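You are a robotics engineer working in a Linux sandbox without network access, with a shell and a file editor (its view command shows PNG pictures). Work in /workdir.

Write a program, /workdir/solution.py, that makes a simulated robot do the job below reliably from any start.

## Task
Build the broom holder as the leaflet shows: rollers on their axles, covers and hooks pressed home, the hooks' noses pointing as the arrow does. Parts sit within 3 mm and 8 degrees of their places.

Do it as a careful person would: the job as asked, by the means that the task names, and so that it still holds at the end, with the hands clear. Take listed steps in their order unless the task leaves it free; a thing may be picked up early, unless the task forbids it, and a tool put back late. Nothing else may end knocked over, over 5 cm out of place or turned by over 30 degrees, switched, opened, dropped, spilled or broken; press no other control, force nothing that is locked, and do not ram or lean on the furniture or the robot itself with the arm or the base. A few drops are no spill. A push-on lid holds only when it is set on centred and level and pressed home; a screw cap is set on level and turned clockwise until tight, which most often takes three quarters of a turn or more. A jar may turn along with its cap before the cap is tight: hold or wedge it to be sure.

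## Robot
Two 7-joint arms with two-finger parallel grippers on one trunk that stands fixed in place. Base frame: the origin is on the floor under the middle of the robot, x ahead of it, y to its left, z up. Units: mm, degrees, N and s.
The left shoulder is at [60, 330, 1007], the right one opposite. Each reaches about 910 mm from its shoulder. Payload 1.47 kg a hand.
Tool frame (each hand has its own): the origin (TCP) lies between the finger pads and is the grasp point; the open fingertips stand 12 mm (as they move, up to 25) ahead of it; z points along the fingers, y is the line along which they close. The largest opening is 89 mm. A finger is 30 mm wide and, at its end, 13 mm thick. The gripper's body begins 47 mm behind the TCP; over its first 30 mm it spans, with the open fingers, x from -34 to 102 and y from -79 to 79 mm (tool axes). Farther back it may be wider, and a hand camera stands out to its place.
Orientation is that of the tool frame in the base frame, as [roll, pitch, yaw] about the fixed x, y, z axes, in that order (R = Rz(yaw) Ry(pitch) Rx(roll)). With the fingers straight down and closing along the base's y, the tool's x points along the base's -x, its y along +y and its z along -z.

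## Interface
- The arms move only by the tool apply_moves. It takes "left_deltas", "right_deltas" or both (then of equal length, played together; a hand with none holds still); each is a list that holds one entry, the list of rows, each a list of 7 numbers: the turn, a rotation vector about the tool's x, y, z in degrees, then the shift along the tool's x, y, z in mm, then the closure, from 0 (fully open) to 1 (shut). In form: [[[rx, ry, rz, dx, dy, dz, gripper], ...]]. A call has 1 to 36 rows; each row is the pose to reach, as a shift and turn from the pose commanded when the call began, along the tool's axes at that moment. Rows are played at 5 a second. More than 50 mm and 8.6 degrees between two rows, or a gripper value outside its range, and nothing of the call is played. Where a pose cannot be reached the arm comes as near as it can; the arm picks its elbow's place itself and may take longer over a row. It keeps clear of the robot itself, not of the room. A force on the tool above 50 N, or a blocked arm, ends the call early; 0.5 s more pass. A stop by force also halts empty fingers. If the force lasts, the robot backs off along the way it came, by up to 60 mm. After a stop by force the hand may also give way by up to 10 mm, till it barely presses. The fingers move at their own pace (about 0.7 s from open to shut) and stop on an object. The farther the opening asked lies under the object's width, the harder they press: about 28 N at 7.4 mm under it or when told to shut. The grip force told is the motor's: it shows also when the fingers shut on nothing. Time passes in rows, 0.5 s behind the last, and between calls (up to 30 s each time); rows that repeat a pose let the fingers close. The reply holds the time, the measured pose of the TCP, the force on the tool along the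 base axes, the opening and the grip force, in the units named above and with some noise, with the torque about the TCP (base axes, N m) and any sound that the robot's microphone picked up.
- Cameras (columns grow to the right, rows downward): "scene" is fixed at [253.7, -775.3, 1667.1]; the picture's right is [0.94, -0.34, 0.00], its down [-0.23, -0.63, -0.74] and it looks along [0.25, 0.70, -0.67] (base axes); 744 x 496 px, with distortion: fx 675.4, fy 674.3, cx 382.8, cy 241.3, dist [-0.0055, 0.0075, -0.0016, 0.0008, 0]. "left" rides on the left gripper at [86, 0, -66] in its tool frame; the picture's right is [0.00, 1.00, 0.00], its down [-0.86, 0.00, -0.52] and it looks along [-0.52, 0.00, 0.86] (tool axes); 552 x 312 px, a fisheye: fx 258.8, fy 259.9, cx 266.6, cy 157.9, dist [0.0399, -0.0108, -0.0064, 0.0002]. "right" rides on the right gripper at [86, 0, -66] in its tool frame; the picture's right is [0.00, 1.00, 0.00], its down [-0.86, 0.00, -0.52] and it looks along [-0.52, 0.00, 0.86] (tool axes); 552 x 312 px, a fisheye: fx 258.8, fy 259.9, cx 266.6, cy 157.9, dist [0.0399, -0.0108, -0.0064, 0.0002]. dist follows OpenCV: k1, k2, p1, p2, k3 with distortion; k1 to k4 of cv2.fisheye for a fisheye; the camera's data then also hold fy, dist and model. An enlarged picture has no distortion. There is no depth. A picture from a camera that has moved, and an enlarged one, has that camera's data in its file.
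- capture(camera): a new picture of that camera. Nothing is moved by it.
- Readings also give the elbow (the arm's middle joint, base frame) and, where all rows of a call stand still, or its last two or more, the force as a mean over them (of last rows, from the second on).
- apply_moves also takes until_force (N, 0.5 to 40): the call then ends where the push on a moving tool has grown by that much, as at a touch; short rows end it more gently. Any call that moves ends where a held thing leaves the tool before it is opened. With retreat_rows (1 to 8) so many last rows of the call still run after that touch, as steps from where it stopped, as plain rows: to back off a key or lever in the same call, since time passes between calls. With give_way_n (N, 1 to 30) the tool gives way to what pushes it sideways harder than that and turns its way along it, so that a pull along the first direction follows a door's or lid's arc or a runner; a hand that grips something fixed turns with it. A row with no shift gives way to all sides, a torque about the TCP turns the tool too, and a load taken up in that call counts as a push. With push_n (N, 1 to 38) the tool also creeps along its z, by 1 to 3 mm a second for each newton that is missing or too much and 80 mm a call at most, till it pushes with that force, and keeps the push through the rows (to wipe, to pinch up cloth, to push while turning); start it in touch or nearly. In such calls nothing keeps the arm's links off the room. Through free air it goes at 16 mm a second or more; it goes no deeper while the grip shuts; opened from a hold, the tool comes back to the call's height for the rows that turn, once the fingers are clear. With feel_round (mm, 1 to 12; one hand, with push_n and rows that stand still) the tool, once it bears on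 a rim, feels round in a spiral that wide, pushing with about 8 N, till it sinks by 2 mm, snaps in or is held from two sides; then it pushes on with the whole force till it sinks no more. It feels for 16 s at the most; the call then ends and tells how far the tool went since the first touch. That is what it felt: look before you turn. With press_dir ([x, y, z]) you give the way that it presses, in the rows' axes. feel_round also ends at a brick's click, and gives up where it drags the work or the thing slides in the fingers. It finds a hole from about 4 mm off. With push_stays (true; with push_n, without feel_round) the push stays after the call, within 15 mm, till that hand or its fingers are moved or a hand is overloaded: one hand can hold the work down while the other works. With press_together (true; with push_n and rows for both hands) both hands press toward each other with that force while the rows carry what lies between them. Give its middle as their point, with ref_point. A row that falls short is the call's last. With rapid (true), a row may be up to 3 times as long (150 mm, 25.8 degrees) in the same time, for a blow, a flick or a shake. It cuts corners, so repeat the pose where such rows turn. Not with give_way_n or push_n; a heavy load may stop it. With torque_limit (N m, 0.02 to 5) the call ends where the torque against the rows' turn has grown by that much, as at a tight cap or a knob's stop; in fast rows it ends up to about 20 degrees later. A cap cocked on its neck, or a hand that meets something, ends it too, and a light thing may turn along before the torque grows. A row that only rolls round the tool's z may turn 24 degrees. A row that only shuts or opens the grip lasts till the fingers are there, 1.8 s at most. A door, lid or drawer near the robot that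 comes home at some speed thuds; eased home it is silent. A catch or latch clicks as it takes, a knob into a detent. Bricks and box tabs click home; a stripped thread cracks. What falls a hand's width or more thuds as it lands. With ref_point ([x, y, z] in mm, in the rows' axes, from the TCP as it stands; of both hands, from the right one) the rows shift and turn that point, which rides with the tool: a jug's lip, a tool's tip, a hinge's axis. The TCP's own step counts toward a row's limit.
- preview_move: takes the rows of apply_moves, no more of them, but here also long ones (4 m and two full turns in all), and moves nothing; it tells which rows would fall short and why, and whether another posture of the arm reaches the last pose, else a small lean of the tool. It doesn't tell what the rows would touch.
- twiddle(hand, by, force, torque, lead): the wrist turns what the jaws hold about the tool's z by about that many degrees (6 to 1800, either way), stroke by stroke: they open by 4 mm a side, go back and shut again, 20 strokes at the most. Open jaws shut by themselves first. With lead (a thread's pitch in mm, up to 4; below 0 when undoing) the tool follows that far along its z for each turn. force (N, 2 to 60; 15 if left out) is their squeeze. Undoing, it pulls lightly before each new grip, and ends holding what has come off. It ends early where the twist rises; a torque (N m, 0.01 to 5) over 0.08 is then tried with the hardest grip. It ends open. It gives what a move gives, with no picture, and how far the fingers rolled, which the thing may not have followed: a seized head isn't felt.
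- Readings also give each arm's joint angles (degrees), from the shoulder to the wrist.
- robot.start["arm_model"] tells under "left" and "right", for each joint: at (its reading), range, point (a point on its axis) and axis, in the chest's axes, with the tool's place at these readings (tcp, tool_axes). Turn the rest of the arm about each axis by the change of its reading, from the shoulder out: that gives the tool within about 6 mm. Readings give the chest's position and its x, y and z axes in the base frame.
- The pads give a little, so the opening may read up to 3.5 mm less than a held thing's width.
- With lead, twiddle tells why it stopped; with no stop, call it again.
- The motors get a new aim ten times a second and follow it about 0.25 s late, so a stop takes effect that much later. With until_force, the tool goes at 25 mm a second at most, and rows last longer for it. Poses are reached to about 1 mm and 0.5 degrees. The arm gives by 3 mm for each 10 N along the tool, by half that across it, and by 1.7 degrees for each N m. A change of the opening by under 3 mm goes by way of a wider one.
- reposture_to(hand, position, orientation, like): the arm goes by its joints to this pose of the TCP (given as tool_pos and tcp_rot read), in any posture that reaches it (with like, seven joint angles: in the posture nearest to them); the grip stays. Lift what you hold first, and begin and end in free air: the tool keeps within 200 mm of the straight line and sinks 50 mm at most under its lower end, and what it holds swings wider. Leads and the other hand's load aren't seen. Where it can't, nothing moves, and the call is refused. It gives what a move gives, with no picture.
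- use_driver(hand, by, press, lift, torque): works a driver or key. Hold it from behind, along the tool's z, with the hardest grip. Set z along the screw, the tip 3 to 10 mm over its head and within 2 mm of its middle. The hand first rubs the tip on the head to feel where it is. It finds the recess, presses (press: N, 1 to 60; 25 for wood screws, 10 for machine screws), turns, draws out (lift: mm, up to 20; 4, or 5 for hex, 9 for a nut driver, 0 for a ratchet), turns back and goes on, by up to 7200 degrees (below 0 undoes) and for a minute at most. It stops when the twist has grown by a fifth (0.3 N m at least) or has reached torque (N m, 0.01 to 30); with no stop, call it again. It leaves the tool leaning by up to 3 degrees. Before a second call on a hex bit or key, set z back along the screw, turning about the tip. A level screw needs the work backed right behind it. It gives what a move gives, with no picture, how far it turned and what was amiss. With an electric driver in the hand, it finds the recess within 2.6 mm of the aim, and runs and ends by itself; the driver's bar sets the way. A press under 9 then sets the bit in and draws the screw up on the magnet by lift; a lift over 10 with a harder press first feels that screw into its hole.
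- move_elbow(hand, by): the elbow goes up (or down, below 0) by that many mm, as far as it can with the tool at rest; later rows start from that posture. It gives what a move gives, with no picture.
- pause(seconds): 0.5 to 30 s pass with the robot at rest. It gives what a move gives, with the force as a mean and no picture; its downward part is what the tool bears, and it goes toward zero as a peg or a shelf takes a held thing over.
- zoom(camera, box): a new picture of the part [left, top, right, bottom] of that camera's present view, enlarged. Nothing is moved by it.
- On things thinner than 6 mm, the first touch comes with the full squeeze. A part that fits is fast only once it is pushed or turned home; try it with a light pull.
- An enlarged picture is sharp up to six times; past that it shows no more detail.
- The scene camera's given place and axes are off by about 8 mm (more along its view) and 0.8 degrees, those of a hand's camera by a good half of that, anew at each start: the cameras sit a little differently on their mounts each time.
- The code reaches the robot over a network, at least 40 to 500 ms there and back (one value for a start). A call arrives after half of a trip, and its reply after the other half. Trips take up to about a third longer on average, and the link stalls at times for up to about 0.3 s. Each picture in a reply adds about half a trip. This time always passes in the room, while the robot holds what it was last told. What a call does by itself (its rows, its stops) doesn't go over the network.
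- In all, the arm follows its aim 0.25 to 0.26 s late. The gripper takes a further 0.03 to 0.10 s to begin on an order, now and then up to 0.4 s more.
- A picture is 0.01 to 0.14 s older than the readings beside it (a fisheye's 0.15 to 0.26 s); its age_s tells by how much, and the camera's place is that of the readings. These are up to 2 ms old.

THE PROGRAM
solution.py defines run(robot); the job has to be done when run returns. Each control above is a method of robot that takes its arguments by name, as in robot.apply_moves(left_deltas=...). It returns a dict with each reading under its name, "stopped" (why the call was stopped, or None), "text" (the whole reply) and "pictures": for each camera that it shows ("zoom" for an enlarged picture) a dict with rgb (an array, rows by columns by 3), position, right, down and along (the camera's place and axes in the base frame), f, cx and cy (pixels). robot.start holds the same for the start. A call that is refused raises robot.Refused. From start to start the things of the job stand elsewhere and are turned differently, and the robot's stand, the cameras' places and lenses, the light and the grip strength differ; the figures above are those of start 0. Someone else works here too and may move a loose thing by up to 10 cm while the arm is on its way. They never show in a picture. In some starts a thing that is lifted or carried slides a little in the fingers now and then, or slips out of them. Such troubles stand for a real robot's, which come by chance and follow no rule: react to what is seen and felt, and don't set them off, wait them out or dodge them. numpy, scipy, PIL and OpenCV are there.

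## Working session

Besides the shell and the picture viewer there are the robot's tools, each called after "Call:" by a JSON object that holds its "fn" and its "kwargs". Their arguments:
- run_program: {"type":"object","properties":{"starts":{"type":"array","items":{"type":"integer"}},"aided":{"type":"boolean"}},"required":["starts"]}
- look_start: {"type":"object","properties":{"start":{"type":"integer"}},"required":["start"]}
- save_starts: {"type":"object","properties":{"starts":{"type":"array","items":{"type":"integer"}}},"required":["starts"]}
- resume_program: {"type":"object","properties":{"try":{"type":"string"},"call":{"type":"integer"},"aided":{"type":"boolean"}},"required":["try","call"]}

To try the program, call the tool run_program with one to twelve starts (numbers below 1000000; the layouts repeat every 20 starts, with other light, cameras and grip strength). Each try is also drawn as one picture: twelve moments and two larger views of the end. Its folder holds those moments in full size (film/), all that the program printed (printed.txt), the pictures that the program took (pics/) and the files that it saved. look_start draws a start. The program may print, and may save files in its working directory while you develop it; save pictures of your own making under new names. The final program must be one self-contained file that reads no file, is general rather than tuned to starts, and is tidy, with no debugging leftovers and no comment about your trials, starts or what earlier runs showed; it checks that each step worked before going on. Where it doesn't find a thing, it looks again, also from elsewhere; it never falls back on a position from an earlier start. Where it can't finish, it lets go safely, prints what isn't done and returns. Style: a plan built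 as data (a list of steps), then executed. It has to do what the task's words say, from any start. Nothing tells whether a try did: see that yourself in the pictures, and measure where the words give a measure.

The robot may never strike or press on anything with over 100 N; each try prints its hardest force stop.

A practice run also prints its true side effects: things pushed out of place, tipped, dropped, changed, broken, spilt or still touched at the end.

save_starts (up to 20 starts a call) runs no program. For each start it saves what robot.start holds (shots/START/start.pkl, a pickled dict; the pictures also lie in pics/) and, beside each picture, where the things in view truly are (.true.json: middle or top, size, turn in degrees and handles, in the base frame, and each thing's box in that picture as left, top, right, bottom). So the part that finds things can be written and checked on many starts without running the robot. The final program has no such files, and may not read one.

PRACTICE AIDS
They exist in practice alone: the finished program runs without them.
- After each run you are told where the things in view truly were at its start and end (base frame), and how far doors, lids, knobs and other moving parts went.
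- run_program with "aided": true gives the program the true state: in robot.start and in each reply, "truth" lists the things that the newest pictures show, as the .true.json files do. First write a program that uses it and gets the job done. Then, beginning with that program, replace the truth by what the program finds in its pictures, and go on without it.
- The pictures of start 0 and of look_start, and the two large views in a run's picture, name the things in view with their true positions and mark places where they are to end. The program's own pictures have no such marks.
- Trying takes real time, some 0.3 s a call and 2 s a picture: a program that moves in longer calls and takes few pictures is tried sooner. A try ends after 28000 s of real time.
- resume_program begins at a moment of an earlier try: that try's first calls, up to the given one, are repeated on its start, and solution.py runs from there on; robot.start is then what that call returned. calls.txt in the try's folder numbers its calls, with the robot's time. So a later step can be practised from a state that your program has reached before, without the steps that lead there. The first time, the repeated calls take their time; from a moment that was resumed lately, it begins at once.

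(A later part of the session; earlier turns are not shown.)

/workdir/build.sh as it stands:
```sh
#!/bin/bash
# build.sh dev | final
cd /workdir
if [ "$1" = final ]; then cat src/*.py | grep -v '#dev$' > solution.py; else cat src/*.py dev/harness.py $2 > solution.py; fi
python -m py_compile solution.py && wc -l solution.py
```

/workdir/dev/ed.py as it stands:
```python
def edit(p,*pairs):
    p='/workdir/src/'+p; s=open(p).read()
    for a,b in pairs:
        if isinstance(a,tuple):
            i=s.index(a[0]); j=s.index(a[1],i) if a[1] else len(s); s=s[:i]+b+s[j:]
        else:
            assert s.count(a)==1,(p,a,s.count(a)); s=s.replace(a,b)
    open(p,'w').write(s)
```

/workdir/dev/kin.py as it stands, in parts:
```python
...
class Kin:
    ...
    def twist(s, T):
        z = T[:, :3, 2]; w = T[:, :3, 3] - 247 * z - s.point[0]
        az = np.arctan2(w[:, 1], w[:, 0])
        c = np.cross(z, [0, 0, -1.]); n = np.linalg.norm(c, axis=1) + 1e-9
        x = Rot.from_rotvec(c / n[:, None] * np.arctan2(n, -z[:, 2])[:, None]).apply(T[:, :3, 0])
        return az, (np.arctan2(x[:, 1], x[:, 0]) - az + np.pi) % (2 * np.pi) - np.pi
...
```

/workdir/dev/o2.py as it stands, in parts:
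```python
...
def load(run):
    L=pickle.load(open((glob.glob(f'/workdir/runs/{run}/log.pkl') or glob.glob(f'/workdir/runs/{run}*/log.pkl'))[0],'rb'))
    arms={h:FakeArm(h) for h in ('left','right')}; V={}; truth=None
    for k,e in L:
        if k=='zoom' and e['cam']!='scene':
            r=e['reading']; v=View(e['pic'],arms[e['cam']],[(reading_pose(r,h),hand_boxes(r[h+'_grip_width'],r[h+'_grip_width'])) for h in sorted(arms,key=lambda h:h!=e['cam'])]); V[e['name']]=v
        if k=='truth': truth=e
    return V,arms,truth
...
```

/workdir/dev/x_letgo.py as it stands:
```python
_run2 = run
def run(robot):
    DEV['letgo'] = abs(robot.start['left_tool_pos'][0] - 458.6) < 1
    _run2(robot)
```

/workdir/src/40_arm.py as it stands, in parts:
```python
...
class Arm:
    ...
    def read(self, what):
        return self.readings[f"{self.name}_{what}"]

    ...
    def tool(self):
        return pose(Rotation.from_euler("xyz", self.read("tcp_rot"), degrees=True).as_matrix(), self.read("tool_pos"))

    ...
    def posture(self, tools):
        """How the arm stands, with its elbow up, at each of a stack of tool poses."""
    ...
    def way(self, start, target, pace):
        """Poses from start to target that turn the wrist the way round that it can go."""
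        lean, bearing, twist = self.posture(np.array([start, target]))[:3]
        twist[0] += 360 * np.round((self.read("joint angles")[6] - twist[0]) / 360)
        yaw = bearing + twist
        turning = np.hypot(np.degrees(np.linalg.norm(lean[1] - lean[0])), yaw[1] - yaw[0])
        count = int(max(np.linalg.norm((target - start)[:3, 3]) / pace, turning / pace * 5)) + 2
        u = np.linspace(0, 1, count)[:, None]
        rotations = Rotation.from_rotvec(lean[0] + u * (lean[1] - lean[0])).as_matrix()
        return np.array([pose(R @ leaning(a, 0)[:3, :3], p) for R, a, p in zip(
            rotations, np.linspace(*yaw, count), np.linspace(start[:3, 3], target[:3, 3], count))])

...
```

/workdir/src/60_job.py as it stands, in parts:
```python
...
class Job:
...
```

Call:
{"fn": "run_program", "kwargs": {"starts": [16,4,7,5,6,10,11,13], "aided": true}}

```text
start 16: the program ran to its end; ended at 198 s after 86 calls; force stops 0; side effects: none; picture: runs/013_start16/film.png
truly, at the start (base frame, mm): orange roller middle [506.0, 319.0, 762.0], turned -173.0 degrees; orange roller middle [443.0, -173.0, 773.0], turned 36.0 degrees; green roller cover middle [457.0, 62.0, 768.0], turned 143.0 degrees; green roller cover middle [470.0, 180.0, 768.0], turned 172.0 degrees; green hook middle [482.0, -340.0, 769.0], turned -52.0 degrees; green hook middle [612.0, -323.0, 769.0], turned -126.0 degrees; green hook middle [531.0, -442.0, 769.0], turned 90.0 degrees; holder kit board middle [545.0, -80.0, 763.0], turned -90.0 degrees; holder rail middle [590.0, -80.0, 778.0], turned -90.0 degrees; holder leaflet middle [819.0, -268.0, 883.0], turned -88.0 degrees; white post middle [685.0, 260.0, 759.0], turned -178.0 degrees; cream foot middle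 [785.0, 138.0, 762.0], turned -28.0 degrees; cream foot middle [791.0, 100.0, 762.0], turned -69.0 degrees; bell foot middle [682.0, 371.0, 781.0], turned -91.0 degrees; front white basket middle [825.0, 132.0, 777.0], turned -93.0 degrees
truly, at the end (base frame, mm): orange roller middle [506.0, 319.0, 762.0], turned -173.0 degrees; orange roller middle [443.0, -173.0, 773.0], turned 36.0 degrees; green roller cover middle [457.0, 62.0, 768.0], turned 143.0 degrees; green roller cover middle [470.0, 180.0, 768.0], turned 172.0 degrees; green hook middle [482.0, -340.0, 769.0], turned -52.0 degrees; green hook middle [612.0, -323.0, 769.0], turned -126.0 degrees; green hook middle [531.0, -442.0, 769.0], turned 90.0 degrees; bell foot middle [682.0, 371.0, 781.0], turned -91.0 degrees; white post middle [685.0, 260.0, 759.0], turned -178.0 degrees; bell foot middle [687.0, 656.0, 781.0], turned -91.0 degrees; footed beige basket middle [771.0, 512.0, 792.0], turned -91.0 degrees
finding the rail: the right hand does not get through
finding the rail: the right hand does not get through
finding the rail: the right hand does not get through
finding the rail: the right hand does not get through
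not done: the left roller on its axle
not done: the right roller on its axle
not done: the left cover pressed home
not done: the right cover pressed home
not done: the left hook pressed home
not done: the middle hook pressed home
not done: the right hook pressed home

start 4: the program ran to its end; ended at 225 s after 90 calls; force stops 0; side effects: none; picture: runs/013_start4/film.png
truly, at the start (base frame, mm): orange roller middle [560.0, 335.0, 773.0], turned -158.0 degrees; orange roller middle [559.0, -2.0, 773.0], turned 39.0 degrees; green roller cover middle [683.0, 253.0, 773.0], turned -94.0 degrees; green roller cover middle [525.0, 107.0, 768.0], turned 90.0 degrees; green hook middle [584.0, -361.0, 769.0], turned -43.0 degrees; green hook middle [672.0, -335.0, 769.0], turned 146.0 degrees; green hook middle [526.0, -105.0, 769.0], turned 64.0 degrees; holder kit board middle [595.0, -30.0, 763.0], turned -90.0 degrees; white post middle [735.0, 310.0, 759.0], turned -178.0 degrees; holder rail middle [640.0, -30.0, 778.0], turned -90.0 degrees; bell foot middle [732.0, 421.0, 781.0], turned -91.0 degrees
truly, at the end (base frame, mm): orange roller middle [560.0, 335.0, 773.0], turned -158.0 degrees; orange roller middle [559.0, -2.0, 773.0], turned 39.0 degrees; green roller cover middle [683.0, 253.0, 773.0], turned -94.0 degrees; green roller cover middle [525.0, 107.0, 768.0], turned 90.0 degrees; green hook middle [584.0, -361.0, 769.0], turned -43.0 degrees; green hook middle [672.0, -335.0, 769.0], turned 146.0 degrees; green hook middle [526.0, -105.0, 769.0], turned 64.0 degrees; bell foot middle [732.0, 421.0, 781.0], turned -91.0 degrees; white post middle [735.0, 310.0, 759.0], turned -178.0 degrees
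finding the rail: the right hand does not get through
finding the rail: the right hand does not get through
finding the rail: the right hand does not get through
finding the rail: the right hand does not get through
not done: the left roller on its axle
not done: the right roller on its axle
not done: the left cover pressed home
not done: the right cover pressed home
not done: the left hook pressed home
not done: the middle hook pressed home
not done: the right hook pressed home

start 7: the program ran to its end; ended at 220 s after 91 calls; force stops 0; side effects: none; picture: runs/013_start7/film.png
truly, at the start (base frame, mm): orange roller middle [638.0, 467.0, 761.0], turned 6.0 degrees; orange roller middle [721.0, 286.0, 762.0], turned -83.0 degrees; green roller cover middle [528.0, 468.0, 756.0], turned 110.0 degrees; green roller cover middle [555.0, 304.0, 768.0], turned 135.0 degrees; green hook middle [515.0, -208.0, 769.0], turned 7.0 degrees; green hook middle [511.0, 59.0, 769.0], turned -65.0 degrees; green hook middle [680.0, -253.0, 769.0], turned -73.0 degrees; holder kit board middle [595.0, 70.0, 763.0], turned -90.0 degrees; holder rail middle [640.0, 70.0, 778.0], turned -90.0 degrees; holder leaflet middle [852.0, -130.0, 883.0], turned -98.0 degrees; white post middle [735.0, 410.0, 759.0], turned -178.0 degrees; bell foot middle [732.0, 521.0, 781.0], turned -91.0 degrees
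truly, at the end (base frame, mm): orange roller middle [638.0, 467.0, 761.0], turned 6.0 degrees; orange roller middle [721.0, 286.0, 762.0], turned -83.0 degrees; green roller cover middle [528.0, 468.0, 756.0], turned 110.0 degrees; green roller cover middle [555.0, 304.0, 768.0], turned 135.0 degrees; green hook middle [515.0, -208.0, 769.0], turned 7.0 degrees; green hook middle [511.0, 59.0, 769.0], turned -65.0 degrees; green hook middle [680.0, -253.0, 769.0], turned -73.0 degrees; bell foot middle [732.0, 521.0, 781.0], turned -91.0 degrees; white post middle [735.0, 410.0, 759.0], turned -178.0 degrees
finding the rail: the right hand does not get through
finding the rail: the right hand does not get through
finding the rail: the right hand does not get through
finding the rail: the right hand does not get through
not done: the left roller on its axle
not done: the right roller on its axle
not done: the left cover pressed home
not done: the right cover pressed home
not done: the left hook pressed home
not done: the middle hook pressed home
not done: the right hook pressed home

start 5: the program ran to its end; ended at 216 s after 80 calls; force stops 0; side effects: none; picture: runs/013_start5/film.png
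truly, at the start (base frame, mm): orange roller middle [688.0, 100.0, 773.0], turned -69.0 degrees; orange roller middle [570.0, -40.0, 773.0], turned -23.0 degrees; green roller cover middle [586.0, 241.0, 773.0], turned 104.0 degrees; green roller cover middle [611.0, 113.0, 774.0], turned -56.0 degrees; green hook middle [607.0, -441.0, 769.0], turned -175.0 degrees; green hook middle [661.0, -260.0, 769.0], turned 0.0 degrees; green hook middle [682.0, -307.0, 769.0], turned 22.0 degrees; holder kit board middle [595.0, -80.0, 763.0], turned -90.0 degrees; holder rail middle [640.0, -80.0, 778.0], turned -90.0 degrees; white post middle [735.0, 260.0, 759.0], turned -178.0 degrees; cream foot middle [835.0, 138.0, 762.0], turned -28.0 degrees; cream foot middle [841.0, 99.0, 762.0], turned -69.0 degrees; front white basket middle [876.0, 132.0, 777.0], turned -93.0 degrees; bell foot middle [732.0, 371.0, 781.0], turned -91.0 degrees
truly, at the end (base frame, mm): orange roller middle [688.0, 100.0, 773.0], turned -69.0 degrees; orange roller middle [570.0, -40.0, 773.0], turned -23.0 degrees; green roller cover middle [586.0, 241.0, 773.0], turned 104.0 degrees; green roller cover middle [611.0, 113.0, 774.0], turned -56.0 degrees; green hook middle [607.0, -441.0, 769.0], turned -175.0 degrees; green hook middle [661.0, -260.0, 769.0], turned 0.0 degrees; green hook middle [682.0, -307.0, 769.0], turned 22.0 degrees; bell foot middle [732.0, 371.0, 781.0], turned -91.0 degrees
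finding the rail: the right hand does not get through
finding the rail: the right hand does not get through
finding the rail: the right hand does not get through
finding the rail: the right hand does not get through
not done: the left roller on its axle
not done: the right roller on its axle
not done: the left cover pressed home
not done: the right cover pressed home
not done: the left hook pressed home
not done: the middle hook pressed home
not done: the right hook pressed home

start 6: the program ran to its end; ended at 220 s after 90 calls; force stops 0; side effects: none; picture: runs/013_start6/film.png
truly, at the start (base frame, mm): orange roller middle [708.0, 142.0, 773.0], turned -62.0 degrees; orange roller middle [546.0, -65.0, 773.0], turned -175.0 degrees; green roller cover middle [783.0, 184.0, 756.0], turned 102.0 degrees; green roller cover middle [574.0, 23.0, 768.0], turned 162.0 degrees; green hook middle [625.0, -191.0, 769.0], turned -161.0 degrees; green hook middle [542.0, -151.0, 769.0], turned -151.0 degrees; green hook middle [636.0, -388.0, 769.0], turned 21.0 degrees
truly, at the end (base frame, mm): orange roller middle [708.0, 142.0, 773.0], turned -62.0 degrees; orange roller middle [546.0, -65.0, 773.0], turned -175.0 degrees; green roller cover middle [783.0, 184.0, 756.0], turned 102.0 degrees; green roller cover middle [574.0, 23.0, 768.0], turned 162.0 degrees; green hook middle [625.0, -191.0, 769.0], turned -161.0 degrees; green hook middle [542.0, -151.0, 769.0], turned -151.0 degrees; green hook middle [636.0, -388.0, 769.0], turned 21.0 degrees; bell foot middle [782.0, 421.0, 781.0], turned -91.0 degrees
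finding the rail: the right hand does not get through
finding the rail: the right hand does not get through
finding the rail: the right hand does not get through
finding the rail: the right hand does not get through
not done: the left roller on its axle
not done: the right roller on its axle
not done: the left cover pressed home
not done: the right cover pressed home
not done: the left hook pressed home
not done: the middle hook pressed home
not done: the right hook pressed home

start 10: the program ran to its end; ended at 208 s after 86 calls; force stops 0; side effects: none; picture: runs/013_start10/film.png
truly, at the start (base frame, mm): orange roller middle [515.0, 181.0, 773.0], turned 68.0 degrees; orange roller middle [470.0, -42.0, 773.0], turned -9.0 degrees; green roller cover middle [512.0, 74.0, 768.0], turned 159.0 degrees; green roller cover middle [676.0, 64.0, 760.0], turned 91.0 degrees; green hook middle [510.0, -194.0, 769.0], turned 82.0 degrees; green hook middle [650.0, -263.0, 769.0], turned -90.0 degrees; green hook middle [516.0, -368.0, 769.0], turned 166.0 degrees; holder kit board middle [545.0, -30.0, 763.0], turned -90.0 degrees; holder rail middle [590.0, -30.0, 778.0], turned -90.0 degrees; holder leaflet middle [801.0, -236.0, 883.0], turned -83.0 degrees
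truly, at the end (base frame, mm): orange roller middle [515.0, 181.0, 773.0], turned 68.0 degrees; orange roller middle [470.0, -42.0, 773.0], turned -9.0 degrees; green roller cover middle [512.0, 74.0, 768.0], turned 159.0 degrees; green roller cover middle [676.0, 64.0, 760.0], turned 91.0 degrees; green hook middle [510.0, -194.0, 769.0], turned 82.0 degrees; green hook middle [650.0, -263.0, 769.0], turned -90.0 degrees; green hook middle [516.0, -368.0, 769.0], turned 166.0 degrees; bell foot middle [682.0, 421.0, 781.0], turned -91.0 degrees; white post middle [685.0, 310.0, 759.0], turned -178.0 degrees; footed beige basket middle [771.0, 562.0, 792.0], turned -91.0 degrees; bell foot middle [687.0, 706.0, 781.0], turned -91.0 degrees
finding the rail: the right hand does not get through
finding the rail: the right hand does not get through
finding the rail: the right hand does not get through
finding the rail: the right hand does not get through
not done: the left roller on its axle
not done: the right roller on its axle
not done: the left cover pressed home
not done: the right cover pressed home
not done: the left hook pressed home
not done: the middle hook pressed home
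not done: the right hook pressed home

start 11: the program ran to its end; ended at 216 s after 90 calls; force stops 0; side effects: none; picture: runs/013_start11/film.png
truly, at the start (base frame, mm): orange roller middle [622.0, 321.0, 773.0], turned -179.0 degrees; orange roller middle [664.0, 483.0, 773.0], turned 86.0 degrees; green roller cover middle [610.0, 377.0, 768.0], turned 172.0 degrees; green roller cover middle [528.0, 463.0, 763.0], turned -18.0 degrees; green hook middle [575.0, 90.0, 769.0], turned 103.0 degrees; green hook middle [564.0, -132.0, 769.0], turned -13.0 degrees; green hook middle [620.0, -285.0, 757.0], turned -100.0 degrees; holder kit board middle [645.0, 120.0, 763.0], turned -90.0 degrees; holder rail middle [690.0, 120.0, 778.0], turned -90.0 degrees
truly, at the end (base frame, mm): orange roller middle [622.0, 321.0, 773.0], turned -179.0 degrees; orange roller middle [664.0, 483.0, 773.0], turned 86.0 degrees; green roller cover middle [610.0, 377.0, 768.0], turned 172.0 degrees; green roller cover middle [528.0, 463.0, 763.0], turned -18.0 degrees; green hook middle [575.0, 90.0, 769.0], turned 103.0 degrees; green hook middle [564.0, -132.0, 769.0], turned -13.0 degrees; green hook middle [620.0, -285.0, 757.0], turned -100.0 degrees
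finding the rail: the right hand does not get through
finding the rail: the right hand does not get through
finding the rail: the right hand does not get through
finding the rail: the right hand does not get through
not done: the left roller on its axle
not done: the right roller on its axle
not done: the left cover pressed home
not done: the right cover pressed home
not done: the left hook pressed home
not done: the middle hook pressed home
not done: the right hook pressed home

start 13: the program ran to its end; ended at 196 s after 80 calls; force stops 0; side effects: none; picture: runs/013_start13/film.png
truly, at the start (base frame, mm): orange roller middle [496.0, 142.0, 773.0], turned -180.0 degrees; orange roller middle [613.0, 308.0, 761.0], turned 28.0 degrees; green roller cover middle [690.0, 94.0, 768.0], turned -89.0 degrees; green roller cover middle [481.0, 235.0, 763.0], turned -9.0 degrees; green hook middle [531.0, -207.0, 769.0], turned -174.0 degrees; green hook middle [497.0, -230.0, 769.0], turned 0.0 degrees; green hook middle [699.0, -245.0, 769.0], turned -73.0 degrees; holder rail middle [640.0, -80.0, 778.0], turned -90.0 degrees; holder kit board middle [595.0, -80.0, 763.0], turned -90.0 degrees; holder leaflet middle [843.0, -266.0, 883.0], turned -87.0 degrees; white post middle [735.0, 260.0, 759.0], turned -178.0 degrees
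truly, at the end (base frame, mm): orange roller middle [496.0, 142.0, 773.0], turned -180.0 degrees; orange roller middle [613.0, 308.0, 761.0], turned 28.0 degrees; green roller cover middle [690.0, 94.0, 768.0], turned -89.0 degrees; green roller cover middle [481.0, 235.0, 763.0], turned -9.0 degrees; green hook middle [531.0, -207.0, 769.0], turned -174.0 degrees; green hook middle [497.0, -230.0, 769.0], turned 0.0 degrees; green hook middle [699.0, -245.0, 769.0], turned -73.0 degrees; bell foot middle [732.0, 371.0, 781.0], turned -91.0 degrees
finding the rail: the right hand does not get through
finding the rail: the right hand does not get through
finding the rail: the right hand does not get through
finding the rail: the right hand does not get through
not done: the left roller on its axle
not done: the right roller on its axle
not done: the left cover pressed home
not done: the right cover pressed home
not done: the left hook pressed home
not done: the middle hook pressed home
not done: the right hook pressed home
```

```bash
cd /workdir; head -30 runs/013_start4/log.txt | cut -c1-330; echo; head -12 runs/012_start4/log.txt | cut -c1-250; echo; head -8 runs/012_start16/log.txt | cut -c1-330
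```

```text
1 2s apply l 6  p [457.8, 216.4, 1059.0] F [-0.1, 0.1, -0.6] w 88.8 q [78, -23, -51, 115, -18, 80, -148]
2 5s apply l 28  p [391.8, 449.5, 986.1] F [-0.4, 0.0, 0.0] w 88.8 q [12, -41, -31, 149, -20, 54, -5]
3 6s move_ l 0 {'hand': 'left', 'by': 200} p [391.9, 449.7, 986.6] F [0.1, -0.2, -0.2] w 88.8 q [-5, -36, -16, 149, -5, 52, -17] left hand out of reach, approached as far as the arm can: row 1
4 7s apply r 6  p [371.7, -121.4, 1156.7] F [0.0, -0.4, 0.1] w 88.6 q [59, -19, -19, 103, -6, 94, -140]
5 9s apply r 28  p [381.0, -279.7, 1074.1] F [-0.6, -0.3, -0.2] w 88.6 q [149, -103, -20, 121, -67, 156, -175] right hand out of reach, approached as far as the arm can: row 13 (row 13: the arm would meet the robot's body; short by 13.0 mm and 6.0 degrees)
# travel fell short right 213.4 None 379.93
6 11s apply r 3  p [381.1, -280.3, 1074.0] F [-0.2, 0.3, -0.3] w 88.6 q [149, -103, -20, 121, -67, 156, -175]
7 13s repos r 0 {'hand': 'right', 'position': [389.93399999999997, -450.012, 987.0], 'like': [0, -30, 0, 140, 0, 55, 0], 'orientation': [180.0, -14.999999999999996, 0.0]} p [389.5, -449.6, 987.3] F [-0.6, -0.7, -0.1] w 88.6 q [-7, -37, -14, 150, -4, 52, -17]
8 15s apply r 11  p [435.7, -141.6, 1028.9] F [0.1, 0.3, 0.1] w 88.6 q [-2, -41, 34, 154, 2, 25, 31]
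9 16s move_ r 0 {'hand': 'right', 'by': 200} p [435.8, -141.5, 1029.1] F [0.4, 0.4, -0.3] w 88.6 q [12, -36, 19, 153, -21, 26, 48] right hand out of reach, approached as far as the arm can: row 1
11 19s apply r 6  p [439.8, -2.2, 1032.8] F [-0.3, -0.2, 0.7] w 88.6 q [1, -19, 45, 133, -31, 35, 70]
# rough 0.98681664 [644.  -32.  761.3   0.    0.    0. ]
13 36s apply r 9  p [644.2, -56.9, 964.9] F [0.3, 0.0, 1.0] w 88.6 q [-1, 31, 35, 83, -19, 62, 6]
15 44s apply r 11  p [645.7, -75.9, 922.7] F [0.7, 0.0, 0.0] w 88.6 q [-25, 43, 55, 88, -13, 55, -64]
16 45s move_ r 0 {'hand': 'right', 'by': 200} p [644.9, -75.8, 922.3] F [-0.8, 0.3, -0.1] w 88.6 q [-9, 33, 32, 89, 9, 54, -77] right hand out of reach, approached as far as the arm can: row 1
18 50s apply r 13  p [602.1, -20.6, 901.0] F [0.1, 0.1, -1.0] w 88.6 q [26, 19, 4, 113, -14, 24, 22]
20 53s apply r 9  p [628.8, -85.0, 947.3] F [0.0, 0.4, 0.0] w 88.6 q [30, 22, -4, 94, -11, 54, 52]
22 58s apply r 8  p [548.5, -5.7, 878.9] F [-0.4, 0.1, 0.7] w 88.6 q [63, 27, -16, 110, -64, 54, 125]
24 64s apply r 30  p [572.9, -57.4, 889.3] F [0.2, -0.7, -0.2] w 88.6 q [104, 100, -102, 115, 90, 72, 175] right hand out of reach, approached as far as the arm can: row 23 (row 23: joint 7 at its end (1 is at the shoulder); short by 4.0 mm and 10.0 degrees)
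# travel fell short right 137.57 None 190.88
25 66s apply r 6  p [565.3, -56.7, 935.7] F [-0.3, -0.1, -0.4] w 88.6 q [104, 97, -108, 114, 85, 75, 175]
26 67s apply r 27  p [563.5, -59.5, 936.6] F [-0.5, 0.1, -0.1] w 88.6 q [102, 104, -112, 114, 90, 82, 175] right hand out of reach, approached as far as the arm can: row 1 (row 1: joint 7 at its end (1 is at the shoulder); short by 14.0 mm and 6.0 degrees)
# travel fell short right 465.06 None 315.11
27 69s apply r 4  p [564.6, -61.5, 985.7] F [0.2, -0.4, -0.1] w 88.6 q [100, 97, -115, 111, 83, 82, 174]
28 72s repos r 0 {'hand': 'right', 'position': [389.93399999999997, -450.012, 987.0], 'like': [0, -30, 0, 140, 0, 55, 0], 'orientation': [180.0, -14.999999999999996, 0.0]} p [390.0, -449.9, 987.3] F [-0.5, -0.4, -0.7] w 88.6 q [-7, -37, -14, 150, -5, 52, -17]
29 73s apply r 8  p [355.1, -261.0, 1030.3] F [0.3, -0.2, 0.1] w 88.6 q [6, -74, 15, 172, 7, 41, 12]
31 76s apply r 6  p [356.1, -119.7, 1029.9] F [0.1, 0.4, -0.6] w 88.6 q [6, -58, 40, 159, 12, 37, 33]
32 77s move_ r 0 {'hand': 'right', 'by': 200} p [356.4, -120.1, 1030.2] F [-0.2, -0.5, -0.1] w 88.6 q [45, -45, 4, 156, -40, 45, 71] right hand out of reach, approached as far as the arm can: row 1
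# rough 0.9582693 [634.  -32.  765.7   0.    0.    0. ]
34 91s apply r 11  p [640.2, -57.1, 974.7] F [-0.1, -0.4, 0.1] w 88.6 q [40, 27, -19, 84, 11, 61, -11]

1 3s apply l 28  p [389.7, 449.0, 987.1] F [-0.2, 0.0, -0.1] w 88.8 q [11, -41, -30, 149, -19, 54, -6]
2 4s move_ l 0 {'hand': 'left', 'by': 200} p [389.4, 449.4, 986.3] F [0.2, -0.5, 0.1] w 88.8 q [-6, -37, -15, 150, -5, 52, -17] left hand out of reach, approached as far as the arm can: row 1
3 6s apply r 28  p [437.7, -139.8, 1030.9] F [0.0, 0.0, -0.2] w 88.6 q [9, -36, 23, 153, -17, 26, 45]
5 9s apply r 6  p [435.7, 2.5, 1034.2] F [0.1, -0.8, -0.6] w 88.6 q [-4, -21, 50, 133, -26, 34, 68]
# rough 0.9853047 [644.  -32.  760.8   0.    0.    0. ]
7 21s apply r 9  p [647.7, -63.0, 963.3] F [0.7, 0.4, 0.4] w 88.6 q [-5, 33, 39, 83, -22, 62, 7]
9 26s apply r 13  p [651.2, -77.4, 930.2] F [0.0, -0.6, -0.8] w 88.6 q [-24, 49, 60, 80, -18, 65, -70]
10 27s move_ r 0 {'hand': 'right', 'by': 200} p [651.3, -77.4, 930.5] F [0.3, 0.2, -0.5] w 88.6 q [-7, 38, 32, 80, 6, 63, -84] right hand out of reach, approached as far as the arm can: row 1
12 30s apply r 9  p [613.0, -86.1, 869.9] F [-0.5, 0.3, -0.2] w 88.6 q [-14, 24, 37, 119, 31, 17, -71]
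14 33s apply r 9  p [605.3, -16.7, 913.5] F [0.4, -0.8, 0.2] w 88.6 q [32, 20, -2, 109, -7, 29, 17]
16 36s apply r 8  p [628.1, -84.8, 944.3] F [-0.6, 0.3, -0.2] w 88.6 q [36, 23, -11, 95, -8, 53, 51]
18 39s apply r 8  p [603.3, -23.6, 922.3] F [-0.4, 0.4, 0.3] w 88.6 q [56, 36, -21, 83, -25, 67, 104]

1 2s apply l 28  p [391.1, 450.5, 986.7] F [0.0, 0.6, -0.1] w 88.9 q [-18, -35, -5, 149, 4, 52, -24]
2 4s apply r 28  p [519.9, -271.9, 1024.5] F [0.5, -0.1, -0.2] w 89.0 q [128, -96, -46, 117, -88, 125, -176] right hand out of reach, approached as far as the arm can: row 9 (row 9: joint 7 at its end (1 is at the shoulder); short by 8.0 mm and 7.0 degrees)
# travel fell short right 200.88 None 370.06
3 5s apply r 20  p [519.7, -272.0, 1024.7] F [-0.1, 0.4, -1.0] w 89.0 q [128, -96, -46, 117, -88, 125, -175] right hand out of reach, approached as far as the arm can: row 1 (row 1: joint 7 at its end (1 is at the shoulder); short by 10.0 mm and 7.0 degrees)
# travel fell short right 206.72 None 451.16
4 6s apply r 20  p [519.7, -272.0, 1024.7] F [-0.2, 0.8, -0.3] w 89.0 q [128, -96, -46, 117, -88, 125, -175] right hand out of reach, approached as far as the arm can: row 1 (row 1: joint 7 at its end (1 is at the shoulder); short by 16.0 mm and 7.0 degrees)
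# travel fell short right 310.0 None 254.32
5 7s apply r 20  p [519.7, -272.0, 1024.7] F [0.6, -0.2, 0.4] w 89.0 q [128, -96, -46, 117, -88, 125, -175] right hand out of reach, approached as far as the arm can: row 1 (row 1: joint 7 at its end (1 is at the shoulder); short by 13.0 mm and 7.0 degrees)
```

```bash
cd /workdir; cat > /tmp/t.py <<'E'
exec(open('/workdir/dev/o3.py').read())
for s in range(20):
    try: st=pickle.load(open(f'/workdir/shots/{s}/start.pkl','rb'))
    except Exception: continue
    class R: start=st
    j=Job(R)
    print(s,[(a.name,round(float(a.posture(a.tool[None]).twist[0])),np.round(a.read('joint angles')).astype(int).tolist(),np.round(a.tool[:3,3]).astype(int).tolist()) for a in j.arms])
E
python /tmp/t.py
```

```text
0 [('left', -163, [37, -23, -15, 119, -6, 84, -157], [406, 222, 1089]), ('right', -140, [-12, 8, -30, 98, 4, 75, 137], [458, -659, 1028])]
1 [('left', 134, [-32, -16, -12, 117, -3, 78, 137], [338, 618, 1064]), ('right', 151, [42, -8, -12, 111, -2, 77, -150], [447, -120, 1055])]
2 [('left', 164, [-62, -23, 37, 115, 13, 84, 151], [434, 439, 1087]), ('right', 140, [36, -10, 4, 109, 1, 81, -141], [388, -56, 1080])]
3 [('left', -159, [74, -26, -45, 127, -18, 73, -143], [422, 190, 1009]), ('right', 150, [30, -6, -1, 116, 0, 70, -150], [450, -108, 1012])]
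4 [('left', -164, [78, -22, -54, 122, -19, 72, -148], [459, 216, 1009]), ('right', 146, [59, -21, -20, 114, -7, 86, -139], [372, -123, 1106])]
5 [('left', -152, [4, 11, 27, 96, -5, 75, -149], [528, 83, 1022]), ('right', 166, [74, -42, -43, 127, -27, 87, -139], [389, -251, 1052])]
6 [('left', 142, [-24, 9, -16, 85, 2, 87, 140], [465, 650, 1102]), ('right', 171, [91, -44, -54, 113, -34, 95, -138], [439, -267, 1086])]
7 [('left', -173, [65, -25, -48, 123, -19, 76, -156], [455, 280, 1025]), ('right', 153, [5, 6, 23, 102, -2, 73, -151], [510, -98, 1021])]
8 [('left', -162, [84, -37, -48, 122, -27, 85, -136], [411, 214, 1054]), ('right', 155, [83, -20, -49, 114, -16, 80, -141], [436, -154, 1061])]
9 [('left', -158, [39, -18, -14, 117, -4, 80, -154], [424, 187, 1073]), ('right', 157, [84, -27, -50, 119, -20, 80, -139], [428, -176, 1049])]
10 [('left', -142, [42, -13, -4, 108, -1, 85, -142], [383, 81, 1106]), ('right', 165, [98, -40, -58, 109, -33, 94, -136], [450, -229, 1095])]
11 [('left', -165, [81, -44, -47, 126, -30, 88, -135], [396, 240, 1049]), ('right', 141, [37, -11, 1, 107, 0, 84, -141], [386, -67, 1099])]
12 [('left', -177, [51, -28, -39, 124, -18, 78, -161], [434, 311, 1040]), ('right', 149, [27, -4, 4, 108, 0, 75, -149], [454, -91, 1043])]
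13 [('left', -150, [28, -5, 2, 110, 0, 76, -150], [451, 104, 1047]), ('right', 170, [-61, 36, 90, 101, -37, 80, -144], [561, -244, 1001])]
14 [('left', -165, [82, -44, -47, 125, -30, 88, -135], [396, 239, 1054]), ('right', 151, [19, 2, 10, 92, 0, 86, -151], [486, -96, 1103])]
15 [('left', -156, [39, -14, -14, 125, -4, 69, -153], [431, 168, 1007]), ('right', 174, [67, -26, -52, 121, -20, 76, -156], [462, -288, 1028])]
16 [('left', -147, [28, -1, 5, 110, 0, 72, -147], [457, 75, 1020]), ('right', -180, [106, -35, -86, 102, -35, 82, -154], [556, -331, 1021])]
17 [('left', -161, [84, -37, -49, 123, -27, 84, -136], [412, 212, 1046]), ('right', 143, [44, -14, -6, 109, -1, 84, -141], [383, -82, 1100])]
18 [('left', -169, [87, -52, -43, 118, -33, 103, -131], [376, 270, 1110]), ('right', 147, [61, -24, -23, 120, -9, 82, -138], [369, -132, 1075])]
19 [('left', -162, [83, -39, -48, 122, -28, 87, -136], [407, 221, 1059]), ('right', 144, [47, -17, -10, 112, -3, 84, -142], [378, -103, 1100])]
```

```bash
cd /workdir; cat > /tmp/e.py <<'E'
exec(open('/workdir/dev/ed.py').read())
edit('40_arm.py',
("""np.round((self.read("joint angles")[6] - twist[0]) / 360)""","""np.round((self.side * self.read("joint angles")[6] - twist[0]) / 360)"""))
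E
python /tmp/e.py; ./build.sh dev dev/x_letgo.py
```

```text
1653 solution.py
```

Call:
{"fn": "run_program", "kwargs": {"starts": [16,4,5], "aided": true}}

```text
start 16: the program ran to its end; ended at 1045 s after 490 calls; force stops 8, the hardest at 73 N; side effects: none; picture: runs/014_start16/film.png
truly, at the start (base frame, mm): orange roller middle [506.0, 319.0, 762.0], turned -173.0 degrees; orange roller middle [443.0, -173.0, 773.0], turned 36.0 degrees; green roller cover middle [457.0, 62.0, 768.0], turned 143.0 degrees; green roller cover middle [470.0, 180.0, 768.0], turned 172.0 degrees; green hook middle [482.0, -340.0, 769.0], turned -52.0 degrees; green hook middle [612.0, -323.0, 769.0], turned -126.0 degrees; green hook middle [531.0, -442.0, 769.0], turned 90.0 degrees; holder kit board middle [545.0, -80.0, 763.0], turned -90.0 degrees; holder rail middle [590.0, -80.0, 778.0], turned -90.0 degrees; holder leaflet middle [819.0, -268.0, 883.0], turned -88.0 degrees; white post middle [685.0, 260.0, 759.0], turned -178.0 degrees; cream foot middle [785.0, 138.0, 762.0], turned -28.0 degrees; cream foot middle [791.0, 100.0, 762.0], turned -69.0 degrees; bell foot middle [682.0, 371.0, 781.0], turned -91.0 degrees; front white basket middle [825.0, 132.0, 777.0], turned -93.0 degrees
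truly, at the end (base frame, mm): orange roller middle [598.0, -158.0, 781.0], turned 175.0 degrees; orange roller middle [597.0, -25.0, 781.0], turned -34.0 degrees; green roller cover middle [599.0, -167.0, 794.0], turned -90.0 degrees; green roller cover middle [598.0, -35.0, 794.0], turned -90.0 degrees; green hook middle [572.0, -80.0, 796.0], turned -90.0 degrees; green hook middle [571.0, 44.0, 797.0], turned -90.0 degrees; green hook middle [571.0, -203.0, 796.0], turned -88.0 degrees; bell foot middle [682.0, 371.0, 781.0], turned -91.0 degrees; white post middle [685.0, 260.0, 759.0], turned -178.0 degrees; bell foot middle [687.0, 656.0, 781.0], turned -91.0 degrees; footed beige basket middle [771.0, 512.0, 792.0], turned -91.0 degrees
the left hook pressed home: the part is no longer where it was
the right hook pressed home: reposture_to is refused: it found no way there; nothing moved
the right hook pressed home: reposture_to is refused: it found no way there; nothing moved
the right hook pressed home: reposture_to is refused: it found no way there; nothing moved
the right hook pressed home: reposture_to is refused: it found no way there; nothing moved

start 4: the program ran to its end; ended at 1127 s after 497 calls; force stops 0; side effects: none; picture: runs/014_start4/film.png
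truly, at the start (base frame, mm): orange roller middle [560.0, 335.0, 773.0], turned -158.0 degrees; orange roller middle [559.0, -2.0, 773.0], turned 39.0 degrees; green roller cover middle [683.0, 253.0, 773.0], turned -94.0 degrees; green roller cover middle [525.0, 107.0, 768.0], turned 90.0 degrees; green hook middle [584.0, -361.0, 769.0], turned -43.0 degrees; green hook middle [672.0, -335.0, 769.0], turned 146.0 degrees; green hook middle [526.0, -105.0, 769.0], turned 64.0 degrees; holder kit board middle [595.0, -30.0, 763.0], turned -90.0 degrees; white post middle [735.0, 310.0, 759.0], turned -178.0 degrees; holder rail middle [640.0, -30.0, 778.0], turned -90.0 degrees; bell foot middle [732.0, 421.0, 781.0], turned -91.0 degrees
truly, at the end (base frame, mm): orange roller middle [647.0, 23.0, 781.0], turned -110.0 degrees; orange roller middle [647.0, -109.0, 781.0], turned 169.0 degrees; green roller cover middle [647.0, 14.0, 795.0], turned -90.0 degrees; green roller cover middle [647.0, -118.0, 794.0], turned -90.0 degrees; green hook middle [620.0, -155.0, 797.0], turned -89.0 degrees; green hook middle [620.0, -31.0, 797.0], turned -90.0 degrees; green hook middle [620.0, 94.0, 797.0], turned -90.0 degrees; bell foot middle [732.0, 421.0, 781.0], turned -91.0 degrees; white post middle [735.0, 310.0, 759.0], turned -178.0 degrees
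the left cover pressed home: the part is not in the fingers
the right hook pressed home: the part is not in the fingers

start 5: the program ran to its end; ended at 1032 s after 405 calls; force stops 0; side effects: none; picture: runs/014_start5/film.png
truly, at the start (base frame, mm): orange roller middle [688.0, 100.0, 773.0], turned -69.0 degrees; orange roller middle [570.0, -40.0, 773.0], turned -23.0 degrees; green roller cover middle [586.0, 241.0, 773.0], turned 104.0 degrees; green roller cover middle [611.0, 113.0, 774.0], turned -56.0 degrees; green hook middle [607.0, -441.0, 769.0], turned -175.0 degrees; green hook middle [661.0, -260.0, 769.0], turned 0.0 degrees; green hook middle [682.0, -307.0, 769.0], turned 22.0 degrees; holder kit board middle [595.0, -80.0, 763.0], turned -90.0 degrees; holder rail middle [640.0, -80.0, 778.0], turned -90.0 degrees; white post middle [735.0, 260.0, 759.0], turned -178.0 degrees; cream foot middle [835.0, 138.0, 762.0], turned -28.0 degrees; cream foot middle [841.0, 99.0, 762.0], turned -69.0 degrees; front white basket middle [876.0, 132.0, 777.0], turned -93.0 degrees; bell foot middle [732.0, 371.0, 781.0], turned -91.0 degrees
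truly, at the end (base frame, mm): orange roller middle [648.0, -27.0, 781.0], turned 25.0 degrees; orange roller middle [649.0, -159.0, 781.0], turned 70.0 degrees; green roller cover middle [648.0, -169.0, 794.0], turned -89.0 degrees; green roller cover middle [648.0, -36.0, 795.0], turned -89.0 degrees; green hook middle [621.0, -205.0, 796.0], turned -87.0 degrees; green hook middle [621.0, 43.0, 796.0], turned -90.0 degrees; green hook middle [621.0, -81.0, 796.0], turned -90.0 degrees; bell foot middle [732.0, 371.0, 781.0], turned -91.0 degrees
```

```bash
cd /workdir; cat dev/lg.sh; grep -n "=====\|SETBACK" runs/014_start16/log.txt; awk '/===== the right hook/{f=1} f' runs/014_start16/log.txt | cut -c1-300 | head -120
```

```text
#!/bin/bash
# lg.sh run from-pattern [lines]
grep -v "^# kept\|^# register" runs/$1/log.txt | sed -n "/$2/,\$p" | head -${3:-70} | sed -E "s/^([0-9]+) [0-9]+s apply/\1/; s/ q \[[^]]*\]//; s/\{'until_force': ([0-9]+)\}/uf\1/; s/, / /g" | cut -c1-${4:-200}
31:# ===== the left roller on its axle
117:# ===== the right roller on its axle
208:# ===== the left cover pressed home
247:# ===== the right cover pressed home
293:# ===== the left hook pressed home
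303:# SETBACK the part is no longer where it was
374:# ===== the middle hook pressed home
426:# ===== the right hook pressed home
472:# SETBACK reposture_to is refused: it found no way there; nothing moved
477:# SETBACK reposture_to is refused: it found no way there; nothing moved
482:# SETBACK reposture_to is refused: it found no way there; nothing moved
487:# SETBACK reposture_to is refused: it found no way there; nothing moved
# ===== the right hook pressed home
421 868s apply r 10  p [533.0, -403.2, 880.8] F [-0.5, 0.1, 0.7] w 88.5 q [-30, 13, 31, 118, -30, 60, -58]
423 871s apply r 11  p [518.6, -546.3, 875.7] F [0.7, 0.4, 0.3] w 88.5 q [-43, 14, 19, 116, -6, 51, -37]
425 874s apply r 19  p [426.6, -422.3, 881.7] F [0.0, -0.7, 0.3] w 88.5 q [-40, -8, 15, 141, 28, 54, 62]
# examine hook [ 526.  -444.7  769.4] sup 0.90 miss 0.21 at [ 530.9 -442.6  768.8] tilt 93 | err [-0.1  0.4 -0.2] true tilt 92
# kept 44
# route 7.7 r:78 HAND l:13 seat lean 3/40 z 772
427 886s apply r 25  p [528.4, -437.0, 833.8] F [0.0, 0.0, -0.3] w 25.5 q [-39, 14, 26, 124, -5, 43, -67]
# take sup 0.79 miss 0.14 at [ 530.7 -442.5  768.9] tilt 93 moved 0.32
# kept 45
429 887s apply r 4  p [529.2, -435.3, 818.1] F [0.0, 0.0, -0.1] w 25.5 q [-38, 16, 25, 125, -6, 41, -65]
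430 888s apply r 8 {'until_force': 6} p [526.9, -434.9, 792.5] F [0.3, 0.1, -0.2] w 25.5 q [-37, 19, 24, 126, -8, 37, -64]
431 890s apply r 5  p [527.0, -434.8, 792.5] F [0.2, -0.3, -0.5] w 13.9 q [-37, 19, 24, 126, -8, 37, -63]
# gripped 13.9 14
432 891s apply r 4  p [527.3, -434.7, 821.7] F [-0.4, -0.2, -0.7] w 13.9 q [-38, 16, 25, 125, -6, 41, -65]
433 894s apply r 19  p [531.4, -53.6, 865.1] F [0.3, -0.3, -1.0] w 13.9 q [-13, 25, 34, 114, 37, 48, 42]
435 898s apply l 16  p [433.3, -23.1, 957.6] F [-0.1, -0.2, 0.8] w 89.0 q [-2, -2, 49, 125, -17, 41, 50]
437 901s apply l 16  p [423.5, -19.8, 956.9] F [0.1, -1.2, -0.5] w 89.0 q [-5, 1, 43, 122, 22, 49, 106]
# load 3 sup 0.78 miss 0.32 at [519.1 -39.9 847.9] tilt 55 change [ 0.2  0.4  0.4 -0.6 -0.9 -1.5] | err [0.1 0.1 0.9] true tilt 55
# kept 46
439 905s apply l 17  p [503.0, 19.3, 899.1] F [0.5, -0.3, 0.1] w 23.3 q [-9, 15, 32, 124, 63, 45, -18]
# take sup 0.87 miss 0.26 at [519.3 -39.9 847.5] tilt 55 moved 0.46
# kept 47
441 907s apply l 4  p [504.5, 6.6, 888.7] F [-0.5, 0.0, -0.2] w 23.3 q [-10, 18, 35, 123, 64, 42, -19]
442 908s apply l 8 {'until_force': 6} p [503.2, -14.8, 873.2] F [0.1, -0.2, -0.1] w 23.3 q [-8, 22, 36, 121, 65, 38, -20]
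443 909s apply l 3 {'until_force': 6} p [502.6, -14.3, 872.3] F [0.1, -0.6, -0.6] w 23.3 q [-8, 22, 36, 122, 65, 38, -20]
444 910s apply l 5  p [503.3, -13.0, 872.6] F [0.5, 0.2, 0.3] w 12.1 q [-8, 22, 36, 121, 64, 38, -19]
# gripped 12.1 12
445 911s apply r 5  p [530.9, -53.8, 864.0] F [-0.1, -0.1, 0.2] w 25.8 q [-13, 25, 34, 114, 37, 48, 42]
446 912s apply r 5  p [536.3, -78.0, 896.1] F [-0.5, -1.0, -0.5] w 25.8 q [-16, 21, 33, 113, 37, 54, 42]
447 915s apply r 17  p [388.3, -448.9, 986.7] F [0.8, -0.6, -0.6] w 88.8 q [-33, -36, 9, 149, 14, 53, -32]
448 920s apply l 31  p [559.9, -205.1, 856.8] F [-0.2, -0.3, 0.1] w 12.1 q [58, 46, -6, 80, -47, 39, -92]
450 926s apply r 11  p [642.2, -312.6, 969.0] F [-0.2, 0.4, -0.1] w 88.8 q [-18, 24, 24, 88, -10, 71, -36]
452 931s apply r 15  p [505.3, -40.4, 1020.7] F [-0.3, 0.8, -1.0] w 88.8 q [14, 34, 33, 64, -17, 106, 0]
# load 3 sup 0.83 miss 0.23 at [ 571.1 -205.2  818. ] tilt 0 change [-0.7  0.   0.6  0.8  0.   0.9] | err [ 0.1 -0.2 -0. ] true tilt 0
# kept 48
454 934s apply l 3  p [559.8, -204.0, 849.0] F [0.6, 0.3, 0.2] w 12.1 q [58, 46, -7, 79, -47, 40, -91]
455 936s apply l 9 {'until_force': 6} p [560.3, -204.6, 840.5] F [0.0, -0.5, 0.1] w 12.1 q [58, 47, -7, 79, -47, 39, -91] stopped in row 7 (left hand): the force on the tool changed by as much as was asked; the commanded pose now lies on the row's line, as far along as the tool got
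# put_in [0.4 0.1 5.2]
456 955s apply l 3 {'feel_round': 4, 'push_n': 22, 'press_dir': [0.6472327628394565, 0.000847160088504673, 0.762291960489541]} p [560.3, -203.1, 834.5] F [0.0, 0.0, 0.5] w 12.1 q [58, 48, -6, 79, -48, 39, -89] the left tool went since the first touch: [-0.4, 1.7, -6.1] heard: snap stopped in row 3 (
# felt 1 [ 0.1  0.9 -0.8]
457 956s apply l 5  p [560.8, -203.3, 834.5] F [-0.6, -0.4, -0.9] w 23.4 q [58, 48, -6, 79, -48, 39, -89]
458 957s apply l 5  p [559.9, -203.7, 873.7] F [0.3, 0.8, 0.1] w 23.4 q [57, 44, -5, 79, -46, 42, -92]
459 958s apply l 27  p [501.0, -13.0, 911.3] F [-0.4, -0.2, 0.5] w 88.8 q [54, 11, -10, 120, -38, 38, -50] stops so far: 1, the hardest at 62 N stopped in row 10 (right hand): the force on the tool passed its limit at 62 N (the readings are from after the stop) (hand on the other arm); the commanded
# travel fell short left 497.8 stopped in row 10 (right hand): the force on the tool passed its limit at 62 N (the readings are from after the stop) (hand on the other arm); the commanded pose is now the measured one 0.0
460 959s apply l 4  p [497.0, -6.9, 948.9] F [-0.5, 0.6, 0.6] w 88.8 q [53, 6, -9, 120, -38, 41, -52] stops so far: 2, the hardest at 62 N stopped in row 4 (right hand): the force on the tool passed its limit at 52 N (the readings are from after the stop) (hand on the other arm); the commanded pose 
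# SETBACK reposture_to is refused: it found no way there; nothing moved
461 960s apply l 6  p [490.4, -2.8, 971.6] F [10.7, -2.8, -35.8] w 88.8 q [53, 3, -8, 120, -37, 43, -53] stops so far: 2, the hardest at 62 N
462 960s apply l 32  p [481.2, 12.3, 983.2] F [-1.7, 0.6, -0.2] w 88.8 q [52, 0, -7, 122, -39, 46, -52] stops so far: 3, the hardest at 70 N stopped in row 2 (left hand): the force on the tool passed its limit at 70 N (the readings are from after the stop) (hand on the other arm); the commanded pose
# travel fell short left 463.95 stopped in row 2 (left hand): the force on the tool passed its limit at 70 N (the readings are from after the stop) (hand on the other arm); the commanded pose is now the measured one 61.45
463 961s apply l 3  p [480.6, 10.3, 981.4] F [-2.1, -1.5, -2.8] w 88.8 q [52, 0, -7, 122, -38, 46, -53] stops so far: 3, the hardest at 70 N
# SETBACK reposture_to is refused: it found no way there; nothing moved
464 962s apply l 6  p [472.2, 14.7, 1005.3] F [0.1, -4.3, -29.1] w 88.8 q [52, -2, -5, 120, -35, 52, -56] stops so far: 3, the hardest at 70 N
465 963s apply l 32  p [459.7, 33.6, 1017.3] F [-0.4, 0.6, -0.2] w 88.8 q [51, -5, -4, 121, -37, 57, -56] stops so far: 4, the hardest at 71 N stopped in row 3 (right hand): the force on the tool passed its limit at 71 N (the readings are from after the stop) (hand on the other arm); the commanded p
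# travel fell short left 441.27 stopped in row 3 (right hand): the force on the tool passed its limit at 71 N (the readings are from after the stop) (hand on the other arm); the commanded pose is now the measured one 55.74
466 964s apply l 3  p [460.7, 32.5, 1015.8] F [-0.1, -3.2, -0.1] w 88.8 q [51, -5, -4, 122, -36, 56, -56] stops so far: 4, the hardest at 71 N
# SETBACK reposture_to is refused: it found no way there; nothing moved
467 965s apply l 6  p [451.6, 36.7, 1038.8] F [4.8, -5.3, -29.9] w 88.8 q [52, -6, -2, 118, -34, 63, -59] stops so far: 4, the hardest at 71 N
468 965s apply l 31  p [438.6, 54.2, 1049.4] F [-5.5, 2.5, 0.2] w 88.8 q [51, -8, 0, 118, -35, 68, -59] stops so far: 5, the hardest at 72 N stopped in row 2 (right hand): the force on the tool passed its limit at 72 N (the readings are from after the stop) (hand on the other arm); the commanded pos
# travel fell short left 422.9 stopped in row 2 (right hand): the force on the tool passed its limit at 72 N (the readings are from after the stop) (hand on the other arm); the commanded pose is now the measured one 49.87
469 966s apply l 3  p [441.2, 51.8, 1046.4] F [0.1, -3.9, -1.0] w 88.8 q [50, -9, -1, 119, -35, 66, -60] stops so far: 5, the hardest at 72 N
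# SETBACK reposture_to is refused: it found no way there; nothing moved
470 967s apply l 6  p [431.9, 54.2, 1068.9] F [0.4, -4.9, -30.7] w 88.8 q [51, -8, 1, 115, -34, 73, -61] stops so far: 5, the hardest at 72 N
471 968s apply l 31  p [419.2, 66.0, 1085.0] F [2.8, -2.5, 5.1] w 88.8 q [50, -11, 3, 116, -35, 76, -62] stops so far: 6, the hardest at 72 N stopped in row 2 (right hand): the force on the tool passed its limit at 69 N (the readings are from after the stop) (hand on the other arm); the commanded po
# travel fell short left 417.32 stopped in row 2 (right hand): the force on the tool passed its limit at 69 N (the readings are from after the stop) (hand on the other arm); the commanded pose is now the measured one 41.78
472 968s apply l 3  p [421.8, 66.6, 1080.9] F [1.5, -3.2, 1.1] w 88.8 q [50, -11, 2, 116, -34, 76, -62] stops so far: 6, the hardest at 72 N
473 969s repos l 0 {'hand': 'left', 'position': [390.0, 450.1, 986.8], 'like': [0, -30, 0, 140, 0, 55, 0], 'orientation': [180.0, -14.999999999999996, 0.0]} p [366.5, 67.3, 1055.8] F [-0.6, 0.4, -0.9] w 88.8 q [39, -15, 11, 119, -17, 77, -63] stops so far: 7, the hardest at 73 N stopped (left hand):
474 970s apply r 6  p [396.3, 84.2, 1157.9] F [0.8, -0.3, 0.0] w 88.8 q [35, 42, 34, 26, -9, 126, 9] right hand out of reach, approached as far as the arm can: row 1 (row 1: the arm is stretched; short by 4.0 mm and 0.0 degrees) stops so far: 7, the hardest at 73 N
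475 971s apply r 30  p [401.2, 37.6, 1186.0] F [-0.9, -0.2, -0.6] w 88.8 q [28, 32, 31, 37, -3, 125, 6] right hand out of reach, approached as far as the arm can: row 3 (row 3: the arm would meet the other arm; short by 44.0 mm and 0.0 degrees) stops so far: 8, the hardest at 73 N stopped in row 4 (
# travel fell short right 529.91 stopped in row 4 (right hand): the force on the tool passed its limit at 50 N (the readings are from after the stop) (hand on the other arm); the commanded pose is now the measured one 48.12
476 972s apply r 3  p [402.1, 36.7, 1186.2] F [0.5, 0.6, 1.4] w 88.8 q [28, 32, 31, 37, -3, 125, 5] stops so far: 8, the hardest at 73 N
477 973s repos r 0 {'hand': 'right', 'position': [390.0, -449.9, 986.8], 'like': [0, -30, 0, 140, 0, 55, 0], 'orientation': [180.0, -14.999999999999996, 0.0]} p [389.5, -449.7, 986.8] F [0.6, 0.2, 0.6] w 88.8 q [-6, -36, -15, 149, -5, 52, -17] stops so far: 8, the hardest at 73 N
478 975s apply l 19  p [390.0, 450.9, 985.4] F [0.2, 0.1, -0.8] w 88.8 q [0, -38, -21, 149, -10, 52, -13] stops so far: 8, the hardest at 73 N
479 976s apply r 9  p [508.3, -289.9, 901.0] F [-0.3, 0.0, 0.5] w 88.8 q [2, 1, 4, 128, 0, 52, 21] stops so far: 8, the hardest at 73 N
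481 978s apply r 8  p [557.2, -100.5, 897.3] F [-1.1, 0.4, -0.4] w 88.8 q [15, 19, 11, 105, -4, 56, 44] stops so far: 8, the hardest at 73 N
483 981s apply r 19  p [474.3, -225.5, 907.6] F [0.1, -0.7, 0.7] w 88.8 q [7, -1, 16, 130, -23, 57, -68] stops so far: 8, the hardest at 73 N
# seat sup 0.88 miss 0.23 at [ 571.5 -203.3  796.3] tilt 1 [ 0.9  0.7 -0.1 -0.3 -0.6  1.9] | err [ 0.5 -0.3  0.3] true tilt 0
# kept 49
485 983s apply r 6  p [473.1, -221.2, 956.3] F [0.2, -0.9, -0.7] w 88.8 q [8, -5, 16, 125, -20, 65, -71] stops so far: 8, the hardest at 73 N
486 985s apply r 17  p [390.6, -450.3, 987.4] F [-0.4, -0.4, 0.1] w 88.8 q [-17, -35, -6, 149, 3, 52, -24] stops so far: 8, the hardest at 73 N
# ['VmHWM:\t  418500 kB\n'] 123.82
```

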